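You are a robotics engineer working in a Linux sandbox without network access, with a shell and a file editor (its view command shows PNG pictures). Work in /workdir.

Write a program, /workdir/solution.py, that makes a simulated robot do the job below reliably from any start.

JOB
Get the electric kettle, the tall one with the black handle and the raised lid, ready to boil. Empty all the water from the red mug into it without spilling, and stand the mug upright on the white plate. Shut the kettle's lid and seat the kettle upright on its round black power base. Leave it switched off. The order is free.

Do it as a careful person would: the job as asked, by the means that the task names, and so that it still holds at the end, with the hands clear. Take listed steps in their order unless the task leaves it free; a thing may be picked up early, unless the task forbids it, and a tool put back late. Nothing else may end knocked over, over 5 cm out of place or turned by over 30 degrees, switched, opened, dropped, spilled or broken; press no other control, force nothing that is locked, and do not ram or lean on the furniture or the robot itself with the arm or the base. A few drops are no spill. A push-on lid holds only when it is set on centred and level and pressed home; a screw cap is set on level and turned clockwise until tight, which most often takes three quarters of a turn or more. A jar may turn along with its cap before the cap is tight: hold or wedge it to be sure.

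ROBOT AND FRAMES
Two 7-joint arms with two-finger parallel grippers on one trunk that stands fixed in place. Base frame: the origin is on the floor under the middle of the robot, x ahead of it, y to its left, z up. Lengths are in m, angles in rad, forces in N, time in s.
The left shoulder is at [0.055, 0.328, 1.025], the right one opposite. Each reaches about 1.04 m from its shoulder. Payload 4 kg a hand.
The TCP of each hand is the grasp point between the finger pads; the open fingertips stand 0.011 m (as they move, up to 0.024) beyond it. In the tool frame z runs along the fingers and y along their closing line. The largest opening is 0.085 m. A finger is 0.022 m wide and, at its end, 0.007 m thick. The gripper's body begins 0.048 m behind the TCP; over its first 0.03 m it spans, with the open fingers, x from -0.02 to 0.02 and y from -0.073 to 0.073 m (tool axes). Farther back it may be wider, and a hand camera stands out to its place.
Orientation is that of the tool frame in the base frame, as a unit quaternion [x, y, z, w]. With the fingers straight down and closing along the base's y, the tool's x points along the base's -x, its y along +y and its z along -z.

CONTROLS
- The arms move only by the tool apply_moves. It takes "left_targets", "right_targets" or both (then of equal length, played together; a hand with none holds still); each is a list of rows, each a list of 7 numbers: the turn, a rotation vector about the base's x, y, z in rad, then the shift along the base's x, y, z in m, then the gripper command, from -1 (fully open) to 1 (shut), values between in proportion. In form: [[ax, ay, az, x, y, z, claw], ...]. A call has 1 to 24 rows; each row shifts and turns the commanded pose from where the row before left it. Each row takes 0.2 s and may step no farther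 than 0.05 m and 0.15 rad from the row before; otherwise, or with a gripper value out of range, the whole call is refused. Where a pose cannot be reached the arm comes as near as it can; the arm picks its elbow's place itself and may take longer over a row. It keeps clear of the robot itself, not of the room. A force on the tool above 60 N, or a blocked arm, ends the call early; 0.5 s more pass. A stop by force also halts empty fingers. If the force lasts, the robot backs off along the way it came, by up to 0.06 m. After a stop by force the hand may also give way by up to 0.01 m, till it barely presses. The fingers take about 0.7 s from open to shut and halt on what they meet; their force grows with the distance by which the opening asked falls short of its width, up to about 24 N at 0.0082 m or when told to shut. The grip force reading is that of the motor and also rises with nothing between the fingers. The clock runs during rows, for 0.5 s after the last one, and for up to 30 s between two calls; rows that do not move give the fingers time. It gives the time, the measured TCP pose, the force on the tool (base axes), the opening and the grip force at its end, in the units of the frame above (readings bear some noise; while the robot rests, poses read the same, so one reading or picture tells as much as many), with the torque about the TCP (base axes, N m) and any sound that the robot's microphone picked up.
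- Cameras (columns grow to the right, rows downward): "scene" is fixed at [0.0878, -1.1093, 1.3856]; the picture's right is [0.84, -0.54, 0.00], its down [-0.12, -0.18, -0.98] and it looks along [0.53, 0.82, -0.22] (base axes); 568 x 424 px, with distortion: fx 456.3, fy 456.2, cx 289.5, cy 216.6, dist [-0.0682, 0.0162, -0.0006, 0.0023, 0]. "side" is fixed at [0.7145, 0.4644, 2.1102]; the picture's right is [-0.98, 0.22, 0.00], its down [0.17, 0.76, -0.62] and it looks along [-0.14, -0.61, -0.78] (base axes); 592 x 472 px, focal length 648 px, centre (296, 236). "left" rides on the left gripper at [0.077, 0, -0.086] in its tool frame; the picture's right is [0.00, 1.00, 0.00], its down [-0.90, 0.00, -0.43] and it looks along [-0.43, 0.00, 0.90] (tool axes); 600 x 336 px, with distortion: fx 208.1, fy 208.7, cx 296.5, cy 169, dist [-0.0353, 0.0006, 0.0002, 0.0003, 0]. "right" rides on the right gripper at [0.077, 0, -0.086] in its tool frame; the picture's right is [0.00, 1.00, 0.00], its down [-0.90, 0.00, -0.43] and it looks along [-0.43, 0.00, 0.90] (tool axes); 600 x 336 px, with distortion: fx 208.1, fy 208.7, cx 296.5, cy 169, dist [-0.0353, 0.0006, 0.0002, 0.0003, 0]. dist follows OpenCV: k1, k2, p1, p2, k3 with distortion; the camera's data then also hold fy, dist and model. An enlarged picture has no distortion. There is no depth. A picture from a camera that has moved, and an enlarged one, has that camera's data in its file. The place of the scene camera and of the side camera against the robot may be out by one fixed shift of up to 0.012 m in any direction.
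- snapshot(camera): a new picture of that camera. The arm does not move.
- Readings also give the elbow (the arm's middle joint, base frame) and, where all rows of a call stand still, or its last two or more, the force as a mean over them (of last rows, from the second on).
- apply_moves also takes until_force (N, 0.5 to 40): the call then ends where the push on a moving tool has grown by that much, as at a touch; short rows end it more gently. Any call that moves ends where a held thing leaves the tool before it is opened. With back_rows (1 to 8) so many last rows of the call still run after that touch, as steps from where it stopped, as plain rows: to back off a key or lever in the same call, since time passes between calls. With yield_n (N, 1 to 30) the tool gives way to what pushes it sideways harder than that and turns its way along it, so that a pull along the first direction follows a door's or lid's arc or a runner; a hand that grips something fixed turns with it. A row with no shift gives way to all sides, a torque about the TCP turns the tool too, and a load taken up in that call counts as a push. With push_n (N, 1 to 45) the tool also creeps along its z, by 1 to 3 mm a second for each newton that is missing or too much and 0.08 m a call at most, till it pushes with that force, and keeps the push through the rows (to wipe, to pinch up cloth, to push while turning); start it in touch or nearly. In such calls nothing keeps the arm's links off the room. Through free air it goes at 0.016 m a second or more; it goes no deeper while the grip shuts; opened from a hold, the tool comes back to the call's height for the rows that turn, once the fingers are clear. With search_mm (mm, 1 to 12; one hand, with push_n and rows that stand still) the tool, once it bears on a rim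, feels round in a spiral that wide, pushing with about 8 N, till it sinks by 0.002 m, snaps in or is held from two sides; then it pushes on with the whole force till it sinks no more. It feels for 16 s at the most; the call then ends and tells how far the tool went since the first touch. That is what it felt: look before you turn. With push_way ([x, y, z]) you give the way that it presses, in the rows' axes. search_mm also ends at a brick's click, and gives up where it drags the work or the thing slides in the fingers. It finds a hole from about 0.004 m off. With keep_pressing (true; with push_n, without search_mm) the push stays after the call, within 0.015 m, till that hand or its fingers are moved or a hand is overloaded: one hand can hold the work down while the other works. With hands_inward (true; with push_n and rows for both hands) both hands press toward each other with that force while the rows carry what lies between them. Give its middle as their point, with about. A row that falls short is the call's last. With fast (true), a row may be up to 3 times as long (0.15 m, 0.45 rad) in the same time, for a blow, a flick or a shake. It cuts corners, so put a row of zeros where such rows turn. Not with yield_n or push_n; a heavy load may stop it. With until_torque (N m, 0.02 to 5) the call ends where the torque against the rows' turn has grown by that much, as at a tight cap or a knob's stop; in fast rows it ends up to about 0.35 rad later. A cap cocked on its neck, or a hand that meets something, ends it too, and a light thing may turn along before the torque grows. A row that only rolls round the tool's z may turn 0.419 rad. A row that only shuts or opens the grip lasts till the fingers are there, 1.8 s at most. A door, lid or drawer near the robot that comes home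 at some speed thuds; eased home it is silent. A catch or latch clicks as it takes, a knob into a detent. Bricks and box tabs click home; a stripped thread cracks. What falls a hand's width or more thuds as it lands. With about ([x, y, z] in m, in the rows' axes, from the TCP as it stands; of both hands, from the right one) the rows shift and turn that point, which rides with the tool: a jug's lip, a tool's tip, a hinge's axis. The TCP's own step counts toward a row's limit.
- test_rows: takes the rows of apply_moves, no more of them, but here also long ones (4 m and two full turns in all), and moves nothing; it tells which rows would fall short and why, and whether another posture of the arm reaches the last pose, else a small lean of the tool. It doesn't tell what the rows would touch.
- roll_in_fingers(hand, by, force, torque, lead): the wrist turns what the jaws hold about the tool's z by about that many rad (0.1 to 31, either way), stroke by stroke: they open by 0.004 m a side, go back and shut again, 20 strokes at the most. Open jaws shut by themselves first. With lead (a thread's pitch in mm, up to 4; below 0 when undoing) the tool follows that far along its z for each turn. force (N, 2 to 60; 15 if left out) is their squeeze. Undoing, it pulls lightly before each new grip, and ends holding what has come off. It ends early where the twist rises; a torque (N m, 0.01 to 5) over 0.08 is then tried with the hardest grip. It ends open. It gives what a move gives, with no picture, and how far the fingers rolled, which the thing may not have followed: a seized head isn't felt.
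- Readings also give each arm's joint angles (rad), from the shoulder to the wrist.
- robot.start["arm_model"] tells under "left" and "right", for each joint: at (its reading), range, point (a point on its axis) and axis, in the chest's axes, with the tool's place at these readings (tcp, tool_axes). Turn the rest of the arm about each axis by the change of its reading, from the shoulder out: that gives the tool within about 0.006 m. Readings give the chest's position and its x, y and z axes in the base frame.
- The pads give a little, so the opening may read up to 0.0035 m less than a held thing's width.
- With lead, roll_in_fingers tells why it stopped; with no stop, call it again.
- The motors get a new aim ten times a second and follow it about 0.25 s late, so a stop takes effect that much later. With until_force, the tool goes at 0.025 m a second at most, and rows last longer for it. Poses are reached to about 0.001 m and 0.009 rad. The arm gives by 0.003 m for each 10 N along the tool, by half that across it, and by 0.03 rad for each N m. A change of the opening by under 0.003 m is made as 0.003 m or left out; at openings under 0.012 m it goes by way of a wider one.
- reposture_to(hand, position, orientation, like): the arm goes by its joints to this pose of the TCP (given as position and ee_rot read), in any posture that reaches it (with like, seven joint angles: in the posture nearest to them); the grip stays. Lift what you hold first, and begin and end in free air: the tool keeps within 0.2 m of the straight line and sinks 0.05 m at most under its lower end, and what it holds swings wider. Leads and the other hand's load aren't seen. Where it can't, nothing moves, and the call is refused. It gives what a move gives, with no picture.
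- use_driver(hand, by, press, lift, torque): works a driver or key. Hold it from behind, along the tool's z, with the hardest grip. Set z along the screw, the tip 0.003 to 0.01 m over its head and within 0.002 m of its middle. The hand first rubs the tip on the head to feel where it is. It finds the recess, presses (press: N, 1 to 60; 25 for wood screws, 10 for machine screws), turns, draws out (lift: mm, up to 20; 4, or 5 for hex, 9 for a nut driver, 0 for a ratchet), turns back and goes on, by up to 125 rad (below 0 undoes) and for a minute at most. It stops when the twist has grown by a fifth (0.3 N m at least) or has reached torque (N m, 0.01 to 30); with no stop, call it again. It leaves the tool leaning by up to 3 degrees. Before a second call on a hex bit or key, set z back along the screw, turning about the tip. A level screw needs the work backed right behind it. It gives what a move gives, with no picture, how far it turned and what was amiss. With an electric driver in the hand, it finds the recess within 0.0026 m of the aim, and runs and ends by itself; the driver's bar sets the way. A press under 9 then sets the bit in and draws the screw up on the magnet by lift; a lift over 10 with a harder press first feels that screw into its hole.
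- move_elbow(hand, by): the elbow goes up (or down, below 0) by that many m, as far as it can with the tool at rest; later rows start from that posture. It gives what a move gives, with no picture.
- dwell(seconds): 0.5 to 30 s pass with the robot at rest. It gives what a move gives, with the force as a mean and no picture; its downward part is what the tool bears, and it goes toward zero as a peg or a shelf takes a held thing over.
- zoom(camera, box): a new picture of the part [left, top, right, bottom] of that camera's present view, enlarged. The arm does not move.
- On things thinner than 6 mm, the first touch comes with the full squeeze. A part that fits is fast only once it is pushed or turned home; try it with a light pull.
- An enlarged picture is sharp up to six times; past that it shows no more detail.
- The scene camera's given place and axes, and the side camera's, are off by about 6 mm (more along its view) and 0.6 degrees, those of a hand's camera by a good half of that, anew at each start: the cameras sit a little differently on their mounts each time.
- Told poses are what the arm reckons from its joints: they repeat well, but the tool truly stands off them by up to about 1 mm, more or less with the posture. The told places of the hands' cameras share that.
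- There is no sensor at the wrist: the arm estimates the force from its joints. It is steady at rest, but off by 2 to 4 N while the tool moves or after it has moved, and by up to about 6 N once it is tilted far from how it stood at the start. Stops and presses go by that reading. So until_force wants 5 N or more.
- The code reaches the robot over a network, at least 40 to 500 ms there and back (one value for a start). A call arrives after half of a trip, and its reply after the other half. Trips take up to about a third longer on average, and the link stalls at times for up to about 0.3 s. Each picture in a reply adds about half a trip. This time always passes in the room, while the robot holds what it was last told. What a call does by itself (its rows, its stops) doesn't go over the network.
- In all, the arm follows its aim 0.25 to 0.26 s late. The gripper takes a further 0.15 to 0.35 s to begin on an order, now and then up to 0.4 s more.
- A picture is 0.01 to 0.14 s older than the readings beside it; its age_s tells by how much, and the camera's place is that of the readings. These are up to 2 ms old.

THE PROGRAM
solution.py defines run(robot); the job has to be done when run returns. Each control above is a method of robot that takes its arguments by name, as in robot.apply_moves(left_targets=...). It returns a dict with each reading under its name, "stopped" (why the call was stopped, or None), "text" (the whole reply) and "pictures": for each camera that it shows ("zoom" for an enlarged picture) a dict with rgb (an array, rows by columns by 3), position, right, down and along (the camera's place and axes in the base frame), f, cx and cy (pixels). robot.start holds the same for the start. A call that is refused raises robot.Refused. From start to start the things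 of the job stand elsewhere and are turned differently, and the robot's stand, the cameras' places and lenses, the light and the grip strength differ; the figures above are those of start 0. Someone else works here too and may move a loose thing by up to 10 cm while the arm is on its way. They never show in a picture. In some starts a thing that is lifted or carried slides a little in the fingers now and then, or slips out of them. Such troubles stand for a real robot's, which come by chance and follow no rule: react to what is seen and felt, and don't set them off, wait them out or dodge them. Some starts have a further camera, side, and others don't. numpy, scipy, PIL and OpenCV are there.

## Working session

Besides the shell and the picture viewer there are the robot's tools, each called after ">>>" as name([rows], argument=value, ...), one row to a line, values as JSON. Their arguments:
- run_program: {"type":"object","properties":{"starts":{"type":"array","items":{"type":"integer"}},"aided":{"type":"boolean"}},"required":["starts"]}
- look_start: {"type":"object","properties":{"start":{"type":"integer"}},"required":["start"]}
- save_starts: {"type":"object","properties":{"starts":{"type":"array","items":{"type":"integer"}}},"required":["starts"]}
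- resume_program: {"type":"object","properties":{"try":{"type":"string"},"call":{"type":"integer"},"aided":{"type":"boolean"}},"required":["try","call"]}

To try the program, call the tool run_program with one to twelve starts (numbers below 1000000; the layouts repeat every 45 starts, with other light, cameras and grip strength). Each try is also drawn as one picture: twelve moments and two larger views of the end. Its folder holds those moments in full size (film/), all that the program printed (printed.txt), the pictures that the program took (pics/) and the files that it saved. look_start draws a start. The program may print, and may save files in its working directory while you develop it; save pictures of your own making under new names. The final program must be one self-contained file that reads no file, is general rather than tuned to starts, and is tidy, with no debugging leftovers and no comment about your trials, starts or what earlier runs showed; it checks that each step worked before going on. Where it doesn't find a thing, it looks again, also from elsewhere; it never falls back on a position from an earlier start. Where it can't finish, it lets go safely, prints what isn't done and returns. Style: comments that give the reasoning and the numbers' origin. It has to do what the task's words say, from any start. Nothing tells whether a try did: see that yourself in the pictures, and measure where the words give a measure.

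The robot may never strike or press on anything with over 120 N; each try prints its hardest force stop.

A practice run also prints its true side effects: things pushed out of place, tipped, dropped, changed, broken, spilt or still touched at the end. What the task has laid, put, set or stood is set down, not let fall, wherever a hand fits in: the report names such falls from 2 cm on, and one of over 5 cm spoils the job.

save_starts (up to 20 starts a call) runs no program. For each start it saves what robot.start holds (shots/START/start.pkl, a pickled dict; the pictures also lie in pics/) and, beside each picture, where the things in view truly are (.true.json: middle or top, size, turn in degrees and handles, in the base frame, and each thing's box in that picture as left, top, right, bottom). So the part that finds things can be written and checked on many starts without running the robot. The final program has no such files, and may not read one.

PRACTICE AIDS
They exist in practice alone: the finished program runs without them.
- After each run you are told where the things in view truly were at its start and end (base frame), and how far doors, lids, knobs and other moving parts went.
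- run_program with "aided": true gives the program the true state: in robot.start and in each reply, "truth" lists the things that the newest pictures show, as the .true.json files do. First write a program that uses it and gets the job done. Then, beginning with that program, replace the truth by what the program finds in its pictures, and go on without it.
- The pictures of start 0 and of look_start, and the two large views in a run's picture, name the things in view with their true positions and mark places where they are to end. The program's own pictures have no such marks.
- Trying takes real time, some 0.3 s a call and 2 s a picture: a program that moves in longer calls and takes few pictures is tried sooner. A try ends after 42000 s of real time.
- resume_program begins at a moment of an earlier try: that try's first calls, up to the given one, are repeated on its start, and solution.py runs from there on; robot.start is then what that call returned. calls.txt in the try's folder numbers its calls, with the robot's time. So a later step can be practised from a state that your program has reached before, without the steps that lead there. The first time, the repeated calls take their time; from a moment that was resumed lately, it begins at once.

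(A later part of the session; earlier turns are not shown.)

>>> run_program(starts=[36,1371,842,15,4,8,14,5,24,28,34,37], aided=true)

```text
start 36: the program ran to its end; ended at 365 s after 364 calls; force stops 0; side effects: kettle base was pushed out of place; picture: runs/030_start36/film.png
truly, at the start (base frame, m): mug middle [0.653, -0.181, 0.967], turned 131.0 degrees; electric kettle middle [0.638, 0.042, 1.031], turned -120.0 degrees; side plate middle [0.682, -0.476, 0.93], turned 82.0 degrees; kettle lid middle [0.629, 0.025, 1.195], turned to 81.9 degrees (shut 0.0, open 82.0); kettle base middle [0.825, -0.451, 0.943], turned 118.0 degrees; hob screw middle [0.686, 0.35, 0.923], turned -87.0 degrees; hob screw middle [0.69, 0.44, 0.928], turned -90.0 degrees; hob screw middle [0.712, 0.382, 0.923], turned 47.0 degrees; insulating tape middle [0.7, 0.22, 0.929], turned -90.0 degrees; kettle switch middle [0.604, -0.016, 0.942], turned to -0.0 degrees (shut 0.0, open 14.0); tool drawer middle [0.615, 0.419, 0.774], slid to 0.0 (shut 0.0, open 0.42)
truly, at the end (base frame, m): mug middle [0.676, -0.461, 0.974], turned 111.0 degrees; electric kettle middle [0.848, -0.482, 1.047], turned -111.0 degrees; side plate middle [0.681, -0.476, 0.93], turned 82.0 degrees; kettle lid middle [0.859, -0.456, 1.155], turned to -0.0 degrees (shut 0.0, open 82.0); kettle base middle [0.857, -0.45, 0.931], turned 116.0 degrees; pan support middle [0.215, -0.771, 1.053], turned -127.0 degrees; microwave door middle [0.725, -0.813, 1.11], turned to 0.0 degrees (shut 0.0, open 95.0)
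truly, parts that move: kettle lid turns from 0 (shut) to 82 (open) degrees: 81.9 at the start, -0 to 81.9 on the way, -0 at the end; kettle switch turns from 0 (shut) to 14 (open) degrees: -0 at the start, -0 to -0 on the way, 0 at the end; tool drawer slides from 0 (shut) to 420 (open) mm: 0 at the start, 0 to 0 on the way, 0 at the end; microwave door turns from 0 (shut) to 95 (open) degrees: 0 at the start, 0 to 0 on the way, 0 at the end; extension switch turns from -10 (shut) to 10 (open) degrees: 10 at the start, 10 to 10 on the way, 10 at the end

start 1371: the program ran to its end; ended at 543 s after 372 calls; force stops 0; side effects: none; picture: runs/030_start1371/film.png
truly, at the start (base frame, m): mug middle [0.485, -0.31, 0.967], turned 175.0 degrees; electric kettle middle [0.596, -0.032, 1.031], turned -83.0 degrees; side plate middle [0.566, -0.551, 0.93], turned -24.0 degrees; kettle lid middle [0.599, -0.051, 1.195], turned to 81.9 degrees (shut 0.0, open 82.0); kettle base middle [0.907, -0.599, 0.931], turned -85.0 degrees; hob screw middle [0.54, 0.34, 0.928], turned -90.0 degrees; hob screw middle [0.536, 0.25, 0.923], turned -87.0 degrees; hob screw middle [0.562, 0.282, 0.923], turned 47.0 degrees; blanking cap middle [0.57, 0.47, 0.944], turned -90.0 degrees; gas union middle [0.57, 0.47, 0.935], turned -90.0 degrees; insulating tape middle [0.55, 0.12, 0.929], turned -90.0 degrees; hob screw middle [0.654, 0.32, 0.932], turned -90.0 degrees; screw dish middle [0.67, 0.32, 0.933], turned -90.0 degrees; hob screw middle [0.674, 0.335, 0.927], turned 48.0 degrees; hob screw middle [0.68, 0.306, 0.932], turned -90.0 degrees; tool drawer middle [0.465, 0.319, 0.774], slid to 0.0 (shut 0.0, open 0.42)
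truly, at the end (base frame, m): mug middle [0.56, -0.535, 0.974], turned 111.0 degrees; electric kettle middle [0.887, -0.626, 1.047], turned -132.0 degrees; side plate middle [0.566, -0.551, 0.93], turned -25.0 degrees; kettle lid middle [0.907, -0.605, 1.155], turned to -0.0 degrees (shut 0.0, open 82.0); kettle base middle [0.907, -0.599, 0.931], turned -85.0 degrees; blanking cap middle [0.57, 0.47, 0.944], turned -90.0 degrees; microwave door middle [0.575, -0.913, 1.11], turned to 0.0 degrees (shut 0.0, open 95.0); gas union middle [0.57, 0.47, 0.935], turned -90.0 degrees
truly, parts that move: kettle lid turns from 0 (shut) to 82 (open) degrees: 81.9 at the start, -0 to 81.9 on the way, -0 at the end; tool drawer slides from 0 (shut) to 420 (open) mm: 0 at the start, 0 to 0 on the way, 0 at the end; microwave door turns from 0 (shut) to 95 (open) degrees: 0 at the start, 0 to 0 on the way, 0 at the end; kettle switch turns from 0 (shut) to 14 (open) degrees: -0 at the start, -0 to -0 on the way, 0 at the end; extension switch turns from -10 (shut) to 10 (open) degrees: 10 at the start, 10 to 10 on the way, 10 at the end

start 842: the program ran to its end; ended at 473 s after 412 calls; force stops 0; side effects: none; picture: runs/030_start842/film.png
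truly, at the start (base frame, m): mug middle [0.53, -0.248, 0.967], turned -90.0 degrees; electric kettle middle [0.538, -0.097, 1.031], turned -174.0 degrees; side plate middle [0.567, -0.429, 0.93], turned -2.0 degrees; kettle lid middle [0.519, -0.1, 1.195], turned to 81.9 degrees (shut 0.0, open 82.0); kettle base middle [0.794, -0.502, 0.931], turned -16.0 degrees; hob screw middle [0.59, 0.34, 0.928], turned -90.0 degrees; hob screw middle [0.586, 0.25, 0.923], turned -87.0 degrees; kettle switch middle [0.472, -0.104, 0.942], turned to -0.0 degrees (shut 0.0, open 14.0); hob screw middle [0.612, 0.282, 0.923], turned 47.0 degrees; blanking cap middle [0.62, 0.47, 0.944], turned -90.0 degrees; gas union middle [0.62, 0.47, 0.935], turned -90.0 degrees; insulating tape middle [0.6, 0.12, 0.929], turned -90.0 degrees; tool drawer middle [0.515, 0.319, 0.774], slid to 0.0 (shut 0.0, open 0.42); cross-head screwdriver middle [0.55, 0.68, 0.934], turned 86.0 degrees; screw dish middle [0.72, 0.32, 0.933], turned -90.0 degrees; hob screw middle [0.724, 0.335, 0.927], turned 48.0 degrees
truly, at the end (base frame, m): mug middle [0.55, -0.435, 0.974], turned -159.0 degrees; electric kettle middle [0.785, -0.469, 1.047], turned 112.0 degrees; side plate middle [0.567, -0.429, 0.93], turned -2.0 degrees; kettle lid middle [0.795, -0.496, 1.155], turned to -0.0 degrees (shut 0.0, open 82.0); kettle base middle [0.794, -0.502, 0.931], turned -16.0 degrees; blanking cap middle [0.62, 0.47, 0.944], turned -90.0 degrees
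truly, parts that move: kettle lid turns from 0 (shut) to 82 (open) degrees: 81.9 at the start, -0 to 81.9 on the way, -0 at the end; kettle switch turns from 0 (shut) to 14 (open) degrees: -0 at the start, -0 to -0 on the way, 0 at the end; tool drawer slides from 0 (shut) to 420 (open) mm: 0 at the start, 0 to 0 on the way, 0 at the end; extension switch turns from -10 (shut) to 10 (open) degrees: 10 at the start, 10 to 10 on the way, 10 at the end

start 15: the program ran to its end; ended at 386 s after 416 calls; force stops 0; side effects: none; picture: runs/030_start15/film.png
truly, at the start (base frame, m): mug middle [0.444, -0.227, 0.967], turned 90.0 degrees; electric kettle middle [0.606, 0.004, 1.031], turned 123.0 degrees; side plate middle [0.476, -0.476, 0.93], turned -179.0 degrees; kettle lid middle [0.595, 0.02, 1.195], turned to 81.9 degrees (shut 0.0, open 82.0); kettle base middle [0.765, -0.332, 0.942], turned 55.0 degrees; hob screw middle [0.536, 0.3, 0.923], turned -87.0 degrees; hob screw middle [0.54, 0.39, 0.928], turned -90.0 degrees; hob screw middle [0.562, 0.332, 0.923], turned 47.0 degrees; insulating tape middle [0.55, 0.17, 0.929], turned -90.0 degrees; blanking cap middle [0.57, 0.52, 0.944], turned -90.0 degrees; gas union middle [0.57, 0.52, 0.935], turned -90.0 degrees; screw dish middle [0.67, 0.37, 0.933], turned -90.0 degrees; hob screw middle [0.674, 0.385, 0.927], turned 48.0 degrees; tool drawer middle [0.465, 0.369, 0.774], slid to 0.0 (shut 0.0, open 0.42); kettle switch middle [0.57, 0.06, 0.942], turned to 0.0 degrees (shut 0.0, open 14.0); cooker knob middle [0.675, 0.2, 0.931], turned 178.0 degrees
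truly, at the end (base frame, m): mug middle [0.458, -0.475, 0.974], turned -180.0 degrees; electric kettle middle [0.751, -0.296, 1.051], turned 101.0 degrees; side plate middle [0.476, -0.476, 0.93], turned -179.0 degrees; kettle lid middle [0.747, -0.324, 1.159], turned to -0.0 degrees (shut 0.0, open 82.0); kettle base middle [0.766, -0.331, 0.937], turned 54.0 degrees; microwave door middle [0.575, -0.863, 1.11], turned to 0.0 degrees (shut 0.0, open 95.0); hob screw middle [0.562, 0.332, 0.923], turned 47.0 degrees; hob screw middle [0.536, 0.3, 0.923], turned -87.0 degrees; blanking cap middle [0.57, 0.52, 0.944], turned -90.0 degrees
truly, parts that move: kettle lid turns from 0 (shut) to 82 (open) degrees: 81.9 at the start, -0 to 81.9 on the way, -0 at the end; tool drawer slides from 0 (shut) to 420 (open) mm: 0 at the start, 0 to 0 on the way, 0 at the end; kettle switch turns from 0 (shut) to 14 (open) degrees: 0 at the start, 0 to 0 on the way, -0 at the end; microwave door turns from 0 (shut) to 95 (open) degrees: 0 at the start, 0 to 0 on the way, 0 at the end; extension switch turns from -10 (shut) to 10 (open) degrees: 10 at the start, 10 to 10 on the way, 10 at the end

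start 4: the program ran to its end; ended at 363 s after 448 calls; force stops 0; side effects: none; picture: runs/030_start4/film.png
truly, at the start (base frame, m): mug middle [0.572, -0.25, 0.967], turned -84.0 degrees; electric kettle middle [0.579, -0.048, 1.031], turned 23.0 degrees; side plate middle [0.569, -0.555, 0.93], turned 84.0 degrees; kettle lid middle [0.596, -0.04, 1.195], turned to 81.9 degrees (shut 0.0, open 82.0); kettle base middle [0.793, -0.346, 0.932], turned 169.0 degrees; hob screw middle [0.586, 0.25, 0.923], turned -87.0 degrees; hob screw middle [0.612, 0.282, 0.923], turned 47.0 degrees; blanking cap middle [0.62, 0.47, 0.944], turned -90.0 degrees; gas union middle [0.62, 0.47, 0.935], turned -90.0 degrees; insulating tape middle [0.6, 0.12, 0.929], turned -90.0 degrees; tool drawer middle [0.515, 0.319, 0.774], slid to 0.0 (shut 0.0, open 0.42); hob screw middle [0.704, 0.32, 0.932], turned -90.0 degrees; cross-head screwdriver middle [0.55, 0.68, 0.934], turned 86.0 degrees; screw dish middle [0.72, 0.32, 0.933], turned -90.0 degrees; hob screw middle [0.724, 0.335, 0.927], turned 48.0 degrees; hob screw middle [0.73, 0.306, 0.932], turned -90.0 degrees
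truly, at the end (base frame, m): mug middle [0.566, -0.572, 0.974], turned -101.0 degrees; electric kettle middle [0.811, -0.32, 1.047], turned 61.0 degrees; side plate middle [0.569, -0.555, 0.93], turned 84.0 degrees; kettle lid middle [0.797, -0.345, 1.155], turned to -0.0 degrees (shut 0.0, open 82.0); kettle base middle [0.793, -0.346, 0.931], turned 169.0 degrees; blanking cap middle [0.62, 0.47, 0.944], turned -90.0 degrees
truly, parts that move: kettle lid turns from 0 (shut) to 82 (open) degrees: 81.9 at the start, -0 to 81.9 on the way, -0 at the end; tool drawer slides from 0 (shut) to 420 (open) mm: 0 at the start, 0 to 0 on the way, 0 at the end; microwave door turns from 0 (shut) to 95 (open) degrees: 0 at the start, 0 to 0 on the way, 0 at the end; kettle switch turns from 0 (shut) to 14 (open) degrees: -0 at the start, -0 to -0 on the way, 0 at the end; extension switch turns from -10 (shut) to 10 (open) degrees: 10 at the start, 10 to 10 on the way, 10 at the end

start 8: the program ran to its end; ended at 923 s after 677 calls; force stops 0; side effects: none; picture: runs/030_start8/film.png
truly, at the start (base frame, m): mug middle [0.457, -0.471, 0.967], turned -138.0 degrees; electric kettle middle [0.512, -0.254, 1.031], turned 5.0 degrees; side plate middle [0.436, -0.734, 0.93], turned 11.0 degrees; kettle lid middle [0.532, -0.252, 1.195], turned to 81.9 degrees (shut 0.0, open 82.0); kettle base middle [0.76, -0.835, 0.931], turned -96.0 degrees; cross-head screwdriver middle [0.45, 0.48, 0.934], turned 86.0 degrees; blanking cap middle [0.52, 0.27, 0.944], turned -90.0 degrees; gas union middle [0.52, 0.27, 0.935], turned -90.0 degrees; kettle switch middle [0.579, -0.249, 0.942], turned to -0.0 degrees (shut 0.0, open 14.0); pliers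 middle [0.521, 0.498, 0.928], turned -81.0 degrees; detail brush middle [0.59, 0.315, 0.928], turned -114.0 degrees; hob screw middle [0.49, 0.14, 0.928], turned -90.0 degrees; insulating tape middle [0.5, -0.08, 0.929], turned -90.0 degrees; hob screw middle [0.512, 0.082, 0.923], turned 47.0 degrees; wire brush middle [0.598, 0.57, 0.94], turned -79.0 degrees; hob screw middle [0.486, 0.05, 0.923], turned -87.0 degrees
truly, at the end (base frame, m): mug middle [0.418, -0.734, 0.974], turned -179.0 degrees; electric kettle middle [0.504, -0.221, 1.031], turned 83.0 degrees; side plate middle [0.436, -0.734, 0.93], turned 11.0 degrees; kettle lid middle [0.5, -0.249, 1.139], turned to -0.0 degrees (shut 0.0, open 82.0); kettle base middle [0.76, -0.835, 0.931], turned -96.0 degrees; kettle switch middle [0.512, -0.154, 0.942], turned to 0.0 degrees (shut 0.0, open 14.0); insulating tape middle [0.5, -0.08, 0.929], turned -90.0 degrees; blanking cap middle [0.52, 0.27, 0.944], turned -90.0 degrees; gas union middle [0.52, 0.27, 0.935], turned -90.0 degrees; cross-head screwdriver middle [0.45, 0.48, 0.934], turned 86.0 degrees; detail brush middle [0.59, 0.315, 0.928], turned -114.0 degrees; hob screw middle [0.486, 0.05, 0.923], turned -87.0 degrees
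truly, parts that move: kettle lid turns from 0 (shut) to 82 (open) degrees: 81.9 at the start, -0 to 81.9 on the way, -0 at the end; kettle switch turns from 0 (shut) to 14 (open) degrees: -0 at the start, -0 to -0 on the way, 0 at the end; extension switch turns from -10 (shut) to 10 (open) degrees: 10 at the start, 10 to 10 on the way, 10 at the end; microwave door turns from 0 (shut) to 95 (open) degrees: 0 at the start, 0 to 0 on the way, 0 at the end; tool drawer slides from 0 (shut) to 420 (open) mm: 0 at the start, 0 to 0 on the way, 0 at the end

start 14: the program ran to its end; ended at 478 s after 418 calls; force stops 0; side effects: none; picture: runs/030_start14/film.png
truly, at the start (base frame, m): mug middle [0.53, -0.234, 0.967], turned 147.0 degrees; electric kettle middle [0.535, -0.002, 1.031], turned 159.0 degrees; side plate middle [0.603, -0.442, 0.93], turned 10.0 degrees; kettle lid middle [0.517, 0.004, 1.195], turned to 81.9 degrees (shut 0.0, open 82.0); kettle base middle [0.931, -0.565, 0.931], turned -90.0 degrees; hob screw middle [0.586, 0.3, 0.923], turned -87.0 degrees; hob screw middle [0.59, 0.39, 0.928], turned -90.0 degrees; hob screw middle [0.612, 0.332, 0.923], turned 47.0 degrees; insulating tape middle [0.6, 0.17, 0.929], turned -90.0 degrees; blanking cap middle [0.62, 0.52, 0.944], turned -90.0 degrees; kettle switch middle [0.473, 0.022, 0.942], turned to -0.0 degrees (shut 0.0, open 14.0); tool drawer middle [0.515, 0.369, 0.774], slid to 0.0 (shut 0.0, open 0.42); hob screw middle [0.704, 0.37, 0.932], turned -90.0 degrees; screw dish middle [0.72, 0.37, 0.933], turned -90.0 degrees; cooker knob middle [0.725, 0.2, 0.931], turned 178.0 degrees; cooker knob middle [0.75, 0.28, 0.931], turned -115.0 degrees
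truly, at the end (base frame, m): mug middle [0.609, -0.456, 0.974], turned -72.0 degrees; electric kettle middle [0.927, -0.53, 1.047], turned 102.0 degrees; side plate middle [0.603, -0.442, 0.93], turned 10.0 degrees; kettle lid middle [0.932, -0.558, 1.155], turned to -0.0 degrees (shut 0.0, open 82.0); kettle base middle [0.931, -0.565, 0.931], turned -90.0 degrees; microwave door middle [0.625, -0.863, 1.11], turned to 0.0 degrees (shut 0.0, open 95.0)
truly, parts that move: kettle lid turns from 0 (shut) to 82 (open) degrees: 81.9 at the start, -0 to 81.9 on the way, -0 at the end; kettle switch turns from 0 (shut) to 14 (open) degrees: -0 at the start, -0 to -0 on the way, 0 at the end; tool drawer slides from 0 (shut) to 420 (open) mm: 0 at the start, 0 to 0 on the way, 0 at the end; microwave door turns from 0 (shut) to 95 (open) degrees: 0 at the start, 0 to 0 on the way, 0 at the end; extension switch turns from -10 (shut) to 10 (open) degrees: 10 at the start, 10 to 10 on the way, 10 at the end

start 5: the program ran to its end; ended at 536 s after 457 calls; force stops 0; side effects: none; picture: runs/030_start5/film.png
truly, at the start (base frame, m): mug middle [0.619, -0.161, 0.967], turned -86.0 degrees; electric kettle middle [0.615, 0.065, 1.031], turned 80.0 degrees; side plate middle [0.636, -0.393, 0.93], turned -76.0 degrees; kettle lid middle [0.618, 0.084, 1.195], turned to 81.9 degrees (shut 0.0, open 82.0); kettle base middle [0.939, -0.388, 0.931], turned 7.0 degrees; hob screw middle [0.686, 0.35, 0.923], turned -87.0 degrees; kettle switch middle [0.627, 0.131, 0.942], turned to -0.0 degrees (shut 0.0, open 14.0); hob screw middle [0.69, 0.44, 0.928], turned -90.0 degrees; hob screw middle [0.712, 0.382, 0.923], turned 47.0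 degrees; insulating tape middle [0.7, 0.22, 0.929], turned -90.0 degrees; tool drawer middle [0.615, 0.419, 0.774], slid to 0.0 (shut 0.0, open 0.42)
truly, at the end (base frame, m): mug middle [0.64, -0.411, 0.974], turned -81.0 degrees; electric kettle middle [0.923, -0.356, 1.047], turned 121.0 degrees; side plate middle [0.636, -0.393, 0.93], turned -76.0 degrees; kettle lid middle [0.937, -0.381, 1.155], turned to -0.0 degrees (shut 0.0, open 82.0); kettle base middle [0.939, -0.388, 0.931], turned 7.0 degrees; pan support middle [0.215, -0.771, 1.053], turned -127.0 degrees; microwave door middle [0.725, -0.813, 1.11], turned to 0.0 degrees (shut 0.0, open 95.0)
truly, parts that move: kettle lid turns from 0 (shut) to 82 (open) degrees: 81.9 at the start, -0 to 81.9 on the way, -0 at the end; kettle switch turns from 0 (shut) to 14 (open) degrees: -0 at the start, -0 to -0 on the way, 0 at the end; tool drawer slides from 0 (shut) to 420 (open) mm: 0 at the start, 0 to 0 on the way, 0 at the end; microwave door turns from 0 (shut) to 95 (open) degrees: 0 at the start, 0 to 0 on the way, 0 at the end; extension switch turns from -10 (shut) to 10 (open) degrees: 10 at the start, 10 to 10 on the way, 10 at the end

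start 24: the program ran to its end; ended at 409 s after 500 calls; force stops 0; side effects: none; picture: runs/030_start24/film.png
truly, at the start (base frame, m): mug middle [0.469, -0.261, 0.967], turned 103.0 degrees; electric kettle middle [0.615, -0.066, 1.031], turned 29.0 degrees; side plate middle [0.511, -0.579, 0.93], turned 142.0 degrees; kettle lid middle [0.632, -0.056, 1.195], turned to 81.9 degrees (shut 0.0, open 82.0); kettle base middle [0.798, -0.621, 0.931], turned 169.0 degrees; hob screw middle [0.54, 0.34, 0.928], turned -90.0 degrees; hob screw middle [0.536, 0.25, 0.923], turned -87.0 degrees; hob screw middle [0.562, 0.282, 0.923], turned 47.0 degrees; blanking cap middle [0.57, 0.47, 0.944], turned -90.0 degrees; gas union middle [0.57, 0.47, 0.935], turned -90.0 degrees; insulating tape middle [0.55, 0.12, 0.929], turned -90.0 degrees; hob screw middle [0.654, 0.32, 0.932], turned -90.0 degrees; screw dish middle [0.67, 0.32, 0.933], turned -90.0 degrees; hob screw middle [0.674, 0.335, 0.927], turned 48.0 degrees; hob screw middle [0.68, 0.306, 0.932], turned -90.0 degrees; tool drawer middle [0.465, 0.319, 0.774], slid to 0.0 (shut 0.0, open 0.42)
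truly, at the end (base frame, m): mug middle [0.493, -0.583, 0.974], turned -168.0 degrees; electric kettle middle [0.816, -0.595, 1.047], turned 61.0 degrees; side plate middle [0.511, -0.579, 0.93], turned 142.0 degrees; kettle lid middle [0.802, -0.62, 1.155], turned to -0.0 degrees (shut 0.0, open 82.0); kettle base middle [0.798, -0.621, 0.931], turned 169.0 degrees; blanking cap middle [0.57, 0.47, 0.944], turned -90.0 degrees; microwave door middle [0.575, -0.913, 1.11], turned to 0.0 degrees (shut 0.0, open 95.0); gas union middle [0.57, 0.47, 0.935], turned -90.0 degrees
truly, parts that move: kettle lid turns from 0 (shut) to 82 (open) degrees: 81.9 at the start, -0 to 81.9 on the way, -0 at the end; tool drawer slides from 0 (shut) to 420 (open) mm: 0 at the start, 0 to 0 on the way, 0 at the end; microwave door turns from 0 (shut) to 95 (open) degrees: 0 at the start, 0 to 0 on the way, 0 at the end; kettle switch turns from 0 (shut) to 14 (open) degrees: -0 at the start, -0 to -0 on the way, 0 at the end; extension switch turns from -10 (shut) to 10 (open) degrees: 10 at the start, 10 to 10 on the way, 10 at the end

start 28: the program ran to its end; ended at 435 s after 463 calls; force stops 0; side effects: none; picture: runs/030_start28/film.png
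truly, at the start (base frame, m): mug middle [0.601, -0.159, 0.967], turned 20.0 degrees; electric kettle middle [0.666, 0.061, 1.031], turned 74.0 degrees; side plate middle [0.647, -0.356, 0.93], turned -104.0 degrees; kettle lid middle [0.67, 0.08, 1.195], turned to 81.9 degrees (shut 0.0, open 82.0); kettle base middle [0.909, -0.503, 0.934], turned 101.0 degrees; hob screw middle [0.686, 0.35, 0.923], turned -87.0 degrees; hob screw middle [0.69, 0.44, 0.928], turned -90.0 degrees; hob screw middle [0.712, 0.382, 0.923], turned 47.0 degrees; insulating tape middle [0.7, 0.22, 0.929], turned -90.0 degrees; kettle switch middle [0.684, 0.125, 0.942], turned to -0.0 degrees (shut 0.0, open 14.0); tool drawer middle [0.615, 0.419, 0.774], slid to 0.0 (shut 0.0, open 0.42)
truly, at the end (base frame, m): mug middle [0.631, -0.366, 0.974], turned -150.0 degrees; electric kettle middle [0.913, -0.469, 1.047], turned 92.0 degrees; side plate middle [0.647, -0.356, 0.93], turned -104.0 degrees; kettle lid middle [0.913, -0.498, 1.155], turned to -0.0 degrees (shut 0.0, open 82.0); kettle base middle [0.91, -0.503, 0.931], turned 102.0 degrees; pan support middle [0.215, -0.771, 1.053], turned -127.0 degrees; microwave door middle [0.725, -0.813, 1.11], turned to 0.0 degrees (shut 0.0, open 95.0)
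truly, parts that move: kettle lid turns from 0 (shut) to 82 (open) degrees: 81.9 at the start, -0 to 81.9 on the way, -0 at the end; kettle switch turns from 0 (shut) to 14 (open) degrees: -0 at the start, -0 to -0 on the way, 0 at the end; tool drawer slides from 0 (shut) to 420 (open) mm: 0 at the start, 0 to 0 on the way, 0 at the end; microwave door turns from 0 (shut) to 95 (open) degrees: 0 at the start, 0 to 0 on the way, 0 at the end; extension switch turns from -10 (shut) to 10 (open) degrees: 10 at the start, 10 to 10 on the way, 10 at the end

start 34: the program ran to its end; ended at 458 s after 544 calls; force stops 0; side effects: none; picture: runs/030_start34/film.png
truly, at the start (base frame, m): mug middle [0.653, -0.193, 0.967], turned -16.0 degrees; electric kettle middle [0.65, 0.052, 1.031], turned 138.0 degrees; side plate middle [0.636, -0.492, 0.93], turned -78.0 degrees; kettle lid middle [0.635, 0.065, 1.195], turned to 81.9 degrees (shut 0.0, open 82.0); kettle base middle [0.932, -0.375, 0.931], turned -173.0 degrees; hob screw middle [0.686, 0.35, 0.923], turned -87.0 degrees; kettle switch middle [0.601, 0.097, 0.942], turned to -0.0 degrees (shut 0.0, open 14.0); hob screw middle [0.712, 0.382, 0.923], turned 47.0 degrees; insulating tape middle [0.7, 0.22, 0.929], turned -90.0 degrees; tool drawer middle [0.615, 0.419, 0.774], slid to 0.0 (shut 0.0, open 0.42)
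truly, at the end (base frame, m): mug middle [0.639, -0.508, 0.974], turned -81.0 degrees; electric kettle middle [0.929, -0.343, 1.047], turned 92.0 degrees; side plate middle [0.636, -0.492, 0.93], turned -78.0 degrees; kettle lid middle [0.929, -0.372, 1.155], turned to -0.0 degrees (shut 0.0, open 82.0); kettle base middle [0.931, -0.374, 0.931], turned -173.0 degrees; pan support middle [0.215, -0.771, 1.053], turned -127.0 degrees; microwave door middle [0.725, -0.813, 1.11], turned to 0.0 degrees (shut 0.0, open 95.0)
truly, parts that move: kettle lid turns from 0 (shut) to 82 (open) degrees: 81.9 at the start, -0 to 81.9 on the way, -0 at the end; kettle switch turns from 0 (shut) to 14 (open) degrees: -0 at the start, -0 to -0 on the way, 0 at the end; tool drawer slides from 0 (shut) to 420 (open) mm: 0 at the start, 0 to 0 on the way, 0 at the end; microwave door turns from 0 (shut) to 95 (open) degrees: 0 at the start, 0 to 0 on the way, 0 at the end; extension switch turns from -10 (shut) to 10 (open) degrees: 10 at the start, 10 to 10 on the way, 10 at the end; microwave time dial turns from 0 (shut) to 300 (open) degrees: 0 at the start, 0 to 0 on the way, 0 at the end; microwave level dial turns from 0 (shut) to 180 (open) degrees: 180 at the start, 180 to 180 on the way, 180 at the end

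start 37: the program ran to its end; ended at 599 s after 610 calls; force stops 0; side effects: none; picture: runs/030_start37/film.png
truly, at the start (base frame, m): mug middle [0.709, -0.194, 0.968], turned 94.0 degrees; electric kettle middle [0.571, -0.188, 1.031], turned 96.0 degrees; side plate middle [0.612, -0.656, 0.93], turned 5.0 degrees; kettle lid middle [0.569, -0.169, 1.195], turned to 81.9 degrees (shut 0.0, open 82.0); kettle base middle [0.895, -0.474, 0.931], turned -92.0 degrees; cross-head screwdriver middle [0.6, 0.53, 0.934], turned 86.0 degrees; kettle switch middle [0.564, -0.122, 0.942], turned to -0.0 degrees (shut 0.0, open 14.0); blanking cap middle [0.67, 0.32, 0.944], turned -90.0 degrees; gas union middle [0.67, 0.32, 0.935], turned -90.0 degrees; hob screw middle [0.64, 0.19, 0.928], turned -90.0 degrees; hob screw middle [0.662, 0.132, 0.923], turned 47.0 degrees; hob screw middle [0.636, 0.1, 0.923], turned -87.0 degrees; pliers middle [0.671, 0.548, 0.928], turned -81.0 degrees; detail brush middle [0.74, 0.365, 0.928], turned -114.0 degrees; tool drawer middle [0.565, 0.169, 0.774], slid to 0.0 (shut 0.0, open 0.42)
truly, at the end (base frame, m): mug middle [0.611, -0.643, 0.974], turned 105.0 degrees; electric kettle middle [0.88, -0.443, 1.047], turned 122.0 degrees; side plate middle [0.612, -0.656, 0.93], turned 5.0 degrees; kettle lid middle [0.895, -0.468, 1.155], turned to -0.0 degrees (shut 0.0, open 82.0); kettle base middle [0.895, -0.474, 0.931], turned -92.0 degrees; blanking cap middle [0.67, 0.32, 0.944], turned -90.0 degrees; cross-head screwdriver middle [0.6, 0.53, 0.934], turned 86.0 degrees
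truly, parts that move: kettle lid turns from 0 (shut) to 82 (open) degrees: 81.9 at the start, -0 to 82 on the way, -0 at the end; kettle switch turns from 0 (shut) to 14 (open) degrees: -0 at the start, -0 to -0 on the way, 0 at the end; tool drawer slides from 0 (shut) to 420 (open) mm: 0 at the start, 0 to 0 on the way, 0 at the end; extension switch turns from -10 (shut) to 10 (open) degrees: 10 at the start, 10 to 10 on the way, 10 at the end
```

```bash
cd /workdir
cat runs/028_start36/printed.txt | head; grep -v "look \(mug\|plate\) ok" runs/030_start8/out.txt | sed -n '45,135p' | cut -c1-170
```

```text
  300 [217/159] lift right F [ 1. -1.  2.] gap 0.014
  306 [223/163] convey right  plate F [ 1. -1. -2.] gap 0.0125
  306 [223/163]    go_on 3.3
  327 [248/184] RETRY the mug has slid in the fingers [-3.  0. -1.] 0.012
  327 [248/184] place_mug
  327 [248/184] convey right  plate F [-3.  0. -1.] gap 0.012
  327 [248/184]    go_on 2.0
  344 [273/205]    end pose: tilt 0 yaw -180 [-0.    -0.     0.006] q [-0.6  0.6 -0.3  2.4 -1.2 -1.5  0.2]
  344 [273/205] set_down right  F [-3.  1. -2.] gap 0.012
  355 [279/209] release right  F [-3. -1.  1.] gap 0.0116
  363 [285/213]    exit 2.0 [-0.012  0.065  0.045]
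  372 [292/217] stands_on mug plate 
  372 [300/225]    on seat [ 0.  0. -0.] tilt 0.3 True
  372 [300/225] shut_lid
  372 [303/228]    look kettle ok a0.77/1310 e(1 -1 -0) y5/5 t0/0  0.7s #67
  372 [307/232] begin 
  372 [307/232]    plan left cost 2.0 az -75 pitch 25
  401 [318/239]    look kettle ok a0.78/1351 e(1 -1 -0) y5/5 t0/0  0.8s #70
  407 [323/243]    look kettle ok a0.77/1373 e(1 -1 -0) y5/5 t0/0  0.8s #71
  416 [328/246]    lid False 2.9 #72
  416 [328/246] begin 
  416 [328/246]    plan right cost 0.5 az 45 pitch 65
  427 [340/253]    look kettle ok a0.67/1485 e(2 -0 -1) y5/5 t0/0  0.9s #74
  433 [345/257]    look kettle ok a0.66/1473 e(2 -1 -1) y5/5 t0/0  0.9s #75
  439 [346/257]     > appl heard: click
  443 [348/257] seat_kettle
  443 [348/257] stands_on kettle power base 
  443 [352/261]    look kettle ok a0.67/1483 e(2 -1 -1) y5/5 t0/0  0.8s #76
  443 [356/265]    look power base ok a0.61/787 e(1 -2 0) t1/0  0.4s #77
  443 [356/265]    on seat [-0.279  0.58  -0.013] tilt 0.3 False
  443 [363/272]    look kettle ok a0.67/1483 e(2 -0 -1) y5/5 t0/0  2.7s #79
  443 [370/279]    look power base ok a0.61/788 e(1 -2 0) t1/0  0.4s #81
  443 [370/279] swivel kettle 
  443 [370/279] begin 
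  443 [370/279]    plan left cost 3.7 az -89 pitch 40
  479 [383/286]    look kettle ok a0.70/1674 e(1 -1 -0) y5/5 t0/0  0.9s #83
  487 [388/290]    look kettle ok a0.68/1593 e(1 -1 -1) y5/5 t0/0  2.6s #84
  493 [393/294]    look kettle ok a0.69/1528 e(1 -1 -0) y5/5 t0/0  0.8s #85
  506 [396/294] release left  F [ 4.  3. -0.] gap 0.026
  508 [397/294]     > appl the left forearm leant on something, up to 9 N
  508 [401/298]    look kettle ok a0.67/1329 e(1 -0 -0) y85/85 t0/0  3.3s #86
  515 [402/298]     > appl the left forearm leant on something, up to 12 N
  515 [402/298]     > appl stops so far: 1
  515 [402/298]     > appl stopped in row 2 (left hand): the arm was blocked (arm near the robot's body); the commanded pose is now the measured one
  515 [402/298]    exit 1.5 [-0.073  0.017  0.027]
  517 [404/298]     > appl the left forearm leant on something, up to 10 N
  517 [404/298]     > appl stops so far: 2
  517 [404/298]     > appl stopped in row 7 (left hand): the arm was blocked (arm near the robot's body); the commanded pose is now the measured one
  517 [408/302]    look kettle ok a0.67/1463 e(1 0 -0) y85/85 t0/0  3.1s #87
  525 [409/302]     > appl stops so far: 2
  525 [413/306]    look kettle ok a0.65/1381 e(1 0 -0) y85/85 t0/0  0.8s #88
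  525 [413/306] begin 
  525 [413/306]    plan right cost 2.6 az -9 pitch 22
  540 [414/306]     > repo stops so far: 2
  551 [415/306]     > repo stops so far: 2
  553 [417/306]     > appl stops so far: 2
  553 [424/313]    look kettle ok a0.68/1562 e(1 0 -1) y85/85 t0/0  0.8s #90
  561 [425/313]     > appl stops so far: 2
  561 [429/317]    look kettle ok a0.70/1492 e(1 0 -1) y85/85 t0/0  3.0s #91
  567 [430/317]     > appl stops so far: 2
  567 [434/321]    look kettle ok a0.68/1425 e(1 0 -1) y85/85 t0/0  0.8s #92
  573 [435/321]     > appl stops so far: 2
  575 [436/321]     > appl stops so far: 2
  575 [436/321] lift right F [-0. -1.  3.] gap 0.0384
  578 [437/321]     > appl stops so far: 2
  578 [441/325]    look kettle ok a0.71/1220 e(2 -0 -1) y80/79 t3/3  HELD gap0.0400 F[  1.  -0. -16.] tq0.80 z0.029 1.0s #93
  584 [442/325]     > appl stops so far: 2
  584 [446/329]    look kettle ok a0.71/1213 e(1 -1 -1) y76/76 t5/5  HELD gap0.0405 F[  0.  -1. -16.] tq0.87 z0.032 1.0s #94
  584 [446/329] convey right  power base F [  0.  -1. -16.] gap 0.0405
  584 [446/329]    go_on 5.3
  589 [448/329]     > appl stops so far: 2
  589 [452/333]    look kettle ok a0.71/1212 e(2 -0 -1) y73/73 t6/6  HELD gap0.0407 F[ -1.   0. -16.] tq0.90 z0.047 1.0s #95
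  589 [455/336]    look power base ok a0.68/593 e(1 -2 0) t1/0  0.3s #96
  589 [455/336] RETRY the kettle has slid in the fingers [ -1.   0. -16.] 0.0407
  589 [455/336] seat_kettle
  589 [455/336] convey right  power base F [ -1.   0. -16.] gap 0.0407
  589 [455/336]    go_on 16.1
  597 [457/336]     > appl stops so far: 2
  597 [461/340]    look kettle ok a0.72/1174 e(2 -0 -1) y73/73 t8/9  HELD gap0.0407 F[ -1.  -1. -17.] tq0.81 z0.134 0.9s #97
  597 [464/343]    look power base ok a0.68/593 e(1 -2 0) t1/0  0.3s #98
  605 [465/343]     > appl stops so far: 2
  610 [466/343]     > appl stops so far: 2
  610 [470/347]    look kettle ok a0.71/1066 e(2 -2 -0) y67/67 t7/7  HELD gap0.0412 F[ -0.  -2. -16.] tq0.89 z0.137 0.9s #99
  610 [472/349]    look power base ok a0.69/401 e(1 -2 0) t1/0  0.2s #100
  618 [473/349]     > appl stops so far: 3
  618 [473/349]     > appl stopped in row 16 (right hand): the arm was blocked; the commanded pose is now the measured one
  618 [473/349] RETRY stopped in row 16 (right hand): the arm was blocked; the commanded pose is now the measured one [ -0.  -0. -16.] 0.0412
  618 [473/349] seat_kettle
  618 [473/349] convey right  power base F [ -0.  -0. -16.] gap 0.0412
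  618 [473/349]    go_on 18.7
  620 [475/349]     > appl stops so far: 4
```

```bash
cd /workdir && sed -n 1,24p runs/030_start36/out.txt | cut -c1-150; for r in runs/030_*; do echo "== $r $(grep -c RETRY $r/out.txt) retries"; grep "RETRY\|NOT SEEN\|stopped\|heard: th\|REFUSED\|Not done\|exit NONE" $r/out.txt | grep -v "force\b.*grown\|touch" | cut -c1-150 | head -8; done
```

```text
    5 [2/0] find
   31 [39/30]    trusted ['right', 'left', 'side']
   31 [39/30]    identify mug ok a0.85/554 e(0 -0 0) y131/131 t0/0 old  1.5s #4
   31 [39/30]    identify kettle ok a0.81/2522 e(1 0 -0) y-120/-120 t0/0 old  3.8s #5
   31 [39/30]    identify plate ok a0.86/686 e(-1 -1 0) t0/0 old  0.3s #6
   31 [39/30]    identify power base ok a0.76/1054 e(-1 -2 1) t10/10 old  0.6s #7
   31 [39/30]    spot [0. 0. 0.]
   31 [39/30] clear_plate
   31 [39/30] begin 
   31 [39/30]    plan right cost 0.6 az 9 pitch 55
   52 [45/32]    look mug ok a0.83/242 e(-0 -1 -0) y132/131 t0/0  0.1s #8
   52 [48/35]    look kettle ok a0.78/1272 e(1 -0 -1) y-120/-120 t0/0  0.5s #9
   57 [52/38]    look plate ok a0.86/205 e(-1 -1 0) t0/0  0.1s #10
   57 [55/41]    look power base ok a0.75/503 e(-1 -2 1) t10/10  0.3s #11
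   63 [56/41]    exit 0.0 [-0.07  -0.012  0.037]
   69 [62/44]    look plate ok a0.98/333 e(0 -1 0) t0/0  0.2s #12
   69 [65/47]    look power base ok a0.77/515 e(-1 -1 0) t1/0  0.3s #13
   69 [65/47] empty_mug
   69 [67/49]    look mug ok a0.83/242 e(-0 -1 -0) y131/131 t0/0  0.2s #14
   69 [70/52]    look kettle ok a0.78/1273 e(1 -0 -1) y-120/-120 t0/0  0.7s #15
   69 [72/54]    look mug ok a0.83/242 e(-0 -1 -0) y132/131 t0/0  0.9s #16
   69 [75/57]    look kettle ok a0.79/1271 e(1 -0 -1) y-120/-120 t0/0  2.9s #17
   69 [78/60]    look plate ok a0.98/333 e(0 -1 0) t0/0  0.2s #18
   69 [81/63]    look power base ok a0.77/515 e(-1 -1 0) t1/0  0.3s #19
== runs/030_start1371 2 retries
  225 [139/102] RETRY the mug has slid in the fingers [-1.  3. -6.] 0.012
  471 [317/230] RETRY the kettle has slid in the fingers [ -3.   3. -18.] 0.0395
== runs/030_start14 1 retries
  398 [346/264] RETRY the kettle has slid in the fingers [ -4.   2. -16.] 0.0416
== runs/030_start15 0 retries
== runs/030_start24 10 retries
  341 [408/304] RETRY the kettle has slid in the fingers [ -1.  -0. -16.] 0.0353
  345 [410/304]     > appl stopped in row 3 (right hand): the arm was blocked; the commanded pose is now the measured one
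  345 [410/304] RETRY stopped in row 3 (right hand): the arm was blocked; the commanded pose is now the measured one [  0.  -0. -14.] 0.0353
  348 [412/304]     > appl stopped in row 5 (right hand): the arm was blocked; the commanded pose is now the measured one
  348 [412/304] RETRY stopped in row 5 (right hand): the arm was blocked; the commanded pose is now the measured one [  0.   2. -11.] 0.0353
  350 [414/304]     > appl stopped in row 5 (right hand): the arm was blocked; the commanded pose is now the measured one
  350 [414/304] RETRY stopped in row 5 (right hand): the arm was blocked; the commanded pose is now the measured one [  2.   2. -11.] 0.0353
  352 [416/304]     > appl stopped in row 5 (right hand): the arm was blocked; the commanded pose is now the measured one
== runs/030_start28 0 retries
== runs/030_start34 2 retries
  293 [367/279] RETRY the kettle has slid in the fingers [ -0.   3. -16.] 0.0484
  340 [420/319] RETRY the kettle does not stand well on the power base [-0.  1. -0.] 0.0548
== runs/030_start36 0 retries
== runs/030_start37 2 retries
  117 [110/89] RETRY the kettle has slid in the fingers [ -1.   0. -13.] 0.0424
  272 [252/187] RETRY no way found to carry it on [-1.  1. -0.] 0.0244
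== runs/030_start4 0 retries
== runs/030_start5 0 retries
== runs/030_start8 14 retries
  265 [178/128] RETRY no way found to carry it on [ 2. -2.  0.] 0.0244
  327 [248/184] RETRY the mug has slid in the fingers [-3.  0. -1.] 0.012
  515 [402/298]     > appl stopped in row 2 (left hand): the arm was blocked (arm near the robot's body); the commanded pose is now the measured one
  517 [404/298]     > appl stopped in row 7 (left hand): the arm was blocked (arm near the robot's body); the commanded pose is now the measured one
  589 [455/336] RETRY the kettle has slid in the fingers [ -1.   0. -16.] 0.0407
  618 [473/349]     > appl stopped in row 16 (right hand): the arm was blocked; the commanded pose is now the measured one
  618 [473/349] RETRY stopped in row 16 (right hand): the arm was blocked; the commanded pose is now the measured one [ -0.  -0. -16.] 0.0412
  620 [475/349]     > appl stopped in row 4 (right hand): the arm was blocked; the commanded pose is now the measured one
== runs/030_start842 0 retries
```

```bash
cd /workdir && grep -v "look \(mug\|plate\|power base\) ok\|stops so far\|seat_kettle$\|convey right" runs/030_start8/out.txt | sed -n '/^  618/,$p' | cut -c1-170 | head -90
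```

```text
  618 [473/349]     > appl stopped in row 16 (right hand): the arm was blocked; the commanded pose is now the measured one
  618 [473/349] RETRY stopped in row 16 (right hand): the arm was blocked; the commanded pose is now the measured one [ -0.  -0. -16.] 0.0412
  618 [473/349]    go_on 18.7
  620 [475/349]     > appl stopped in row 4 (right hand): the arm was blocked; the commanded pose is now the measured one
  620 [475/349] RETRY stopped in row 4 (right hand): the arm was blocked; the commanded pose is now the measured one [ -1.  -1. -15.] 0.0412
  620 [475/349]    go_on 18.9
  625 [477/349]     > appl stopped in row 11 (right hand): the arm was blocked; the commanded pose is now the measured one
  625 [477/349] RETRY stopped in row 11 (right hand): the arm was blocked; the commanded pose is now the measured one [  0.  -1. -14.] 0.0405
  625 [477/349]    go_on 19.8
  629 [479/349]     > appl stopped in row 8 (right hand): the arm was blocked; the commanded pose is now the measured one
  629 [479/349] RETRY stopped in row 8 (right hand): the arm was blocked; the commanded pose is now the measured one [  0.  -2. -12.] 0.0405
  629 [479/349]    go_on 19.7
  632 [481/349]     > appl stopped in row 8 (right hand): the arm was blocked; the commanded pose is now the measured one
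  632 [481/349] RETRY stopped in row 8 (right hand): the arm was blocked; the commanded pose is now the measured one [ -0.  -0. -11.] 0.0405
  632 [481/349]    go_on 20.5
  636 [483/349]     > appl stopped in row 8 (right hand): the arm was blocked; the commanded pose is now the measured one
  636 [483/349] RETRY stopped in row 8 (right hand): the arm was blocked; the commanded pose is now the measured one [  0.  -2. -12.] 0.0405
  636 [483/349]    go_on 20.0
  639 [485/349]     > appl stopped in row 8 (right hand): the arm was blocked; the commanded pose is now the measured one
  639 [485/349] RETRY stopped in row 8 (right hand): the arm was blocked; the commanded pose is now the measured one [  0.  -1. -13.] 0.0405
  639 [485/349]    go_on none
  639 [485/349] put_back right F [  0.  -1. -13.] gap 0.0405
  644 [486/349]     > appl stopped in row 20 (right hand): the arm was blocked; the commanded pose is now the measured one
  644 [490/353]    look kettle ok a0.62/1161 e(1 1 1) y76/76 t3/3  HELD gap0.0405 F[ -0.  -3. -15.] tq1.00 z0.035 0.9s #101
  694 [500/353] release right  F [0. 2. 4.] gap 0.0388
  698 [505/357]    look kettle ok a0.70/1274 e(2 0 -1) y82/81 t0/0  2.7s #102
  703 [506/357]    exit 2.8 [-0.079  0.01   0.   ]
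  707 [512/361]    look kettle ok a0.71/1483 e(2 0 -1) y82/81 t0/0  2.8s #103
  715 [513/361] RETRY no way found to carry it on [ 1.  1. -1.] 0.0552
  715 [513/361] stands_on kettle power base 
  715 [517/365]    look kettle ok a0.67/1486 e(2 -0 -1) y81/81 t0/0  0.8s #104
  715 [521/369]    on seat [-0.271  0.582 -0.013] tilt 0.2 False
  715 [528/376]    look kettle ok a0.67/1486 e(2 -0 -1) y81/81 t0/0  2.8s #107
  715 [535/383] begin 
  715 [535/383]    plan right cost 2.7 az -13 pitch 22
  747 [545/390]    look kettle ok a0.67/1582 e(2 -0 -1) y81/81 t0/0  0.8s #111
  754 [550/394]    look kettle ok a0.70/1501 e(2 -0 -1) y81/81 t0/0  2.9s #112
  761 [555/398]    look kettle ok a0.69/1436 e(2 -0 -1) y82/81 t0/0  0.8s #113
  769 [557/398] lift right F [-1. -1.  1.] gap 0.0384
  772 [562/402]    look kettle ok a0.71/1190 e(2 -0 -0) y76/76 t3/3  HELD gap0.0405 F[  0.  -0. -17.] tq0.80 z0.028 0.8s #114
  777 [567/406]    look kettle ok a0.70/1211 e(2 0 -0) y73/72 t5/5  HELD gap0.0407 F[  1.  -1. -16.] tq0.87 z0.031 0.9s #115
  777 [567/406]    go_on 11.6
  784 [573/410]    look kettle ok a0.72/1143 e(2 -0 -0) y70/70 t5/6  HELD gap0.0416 F[ -0.  -1. -16.] tq0.83 z0.134 0.8s #116
  784 [576/413] RETRY the kettle has slid in the fingers [ -0.  -1. -16.] 0.0416
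  784 [576/413]    go_on none
  784 [576/413] put_back right F [ -0.  -1. -16.] gap 0.0416
  792 [581/417]    look kettle ok a0.71/1246 e(2 -1 -0) y84/84 t4/4  HELD gap0.0420 F[ -0.  -1. -16.] tq0.87 z0.037 0.9s #118
  804 [585/417] release right  F [2. 1. 4.] gap 0.0392
  807 [590/421]    look kettle ok a0.69/1262 e(1 -1 -1) y83/83 t0/0  3.0s #119
  813 [591/421]    exit 3.0 [-0.079  0.005  0.008]
  816 [597/425]    look kettle ok a0.70/1458 e(2 0 -1) y83/83 t0/0  3.1s #120
  825 [598/425] RETRY no way found to carry it on [ 0. -0.  2.] 0.0556
  825 [598/425] stands_on kettle power base 
  825 [602/429]    look kettle ok a0.67/1432 e(2 -0 -1) y83/83 t0/0  0.8s #121
  825 [605/432]    on seat [-0.265  0.584 -0.013] tilt 0.3 False
  825 [612/439]    look kettle ok a0.67/1435 e(2 -0 -1) y83/83 t0/0  2.9s #124
  825 [618/445] begin 
  825 [618/445]    plan right cost 3.5 az -11 pitch 22
  850 [628/452]    look kettle ok a0.67/1577 e(2 -0 -1) y83/83 t0/0  0.8s #128
  858 [633/456]    look kettle ok a0.71/1499 e(1 -0 -1) y83/83 t0/0  2.7s #129
  865 [638/460]    look kettle ok a0.69/1432 e(1 0 -1) y83/83 t0/0  0.8s #130
  872 [640/460] lift right F [-1. -0.  1.] gap 0.0384
  875 [645/464]    look kettle ok a0.71/1201 e(2 -1 -1) y79/78 t3/3  HELD gap0.0400 F[  0.  -1. -16.] tq0.79 z0.028 0.9s #131
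  880 [650/468]    look kettle ok a0.70/1204 e(1 -0 -0) y75/74 t5/5  HELD gap0.0405 F[  1.  -1. -16.] tq0.86 z0.031 0.9s #132
  885 [655/472]    look kettle ok a0.69/1210 e(2 -0 -0) y72/72 t6/6  HELD gap0.0412 F[  0.  -1. -16.] tq0.92 z0.029 0.9s #133
  885 [655/472]    go_on none
  885 [655/472] put_back right F [  0.  -1. -16.] gap 0.0412
  890 [660/476]    look kettle ok a0.72/1241 e(1 0 -1) y86/86 t4/4  HELD gap0.0416 F[  0.  -0. -15.] tq0.85 z0.037 0.9s #134
  902 [664/476] release right  F [2. 1. 5.] gap 0.0388
  904 [669/480]    look kettle ok a0.71/1264 e(2 -1 -1) y84/83 t0/0  2.7s #135
  911 [670/480]    exit 3.2 [-0.106  0.02   0.02 ]
  914 [676/484]    look kettle ok a0.72/1517 e(2 1 -1) y84/83 t0/0  2.9s #136
  922 [677/484] RETRY no way found to carry it on [ 0. -2.  0.] 0.0552
Traceback (most recent call last):
  File "solution.py", line 2108, in work
    try: _work(s, steps)
         ~~~~~^^^^^^^^^^
  File "solution.py", line 2001, in work
    self.attempt(open_steps[0])
    ~~~~~~~~~~~~^^^^^^^^^^^^^^^
  File "solution.py", line 1994, in attempt
    raise Failed(reason)
<run_path>.Failed: no way found to carry it on
Not done: seat kettle (no way found to carry it on).
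  922 [677/484] end
```

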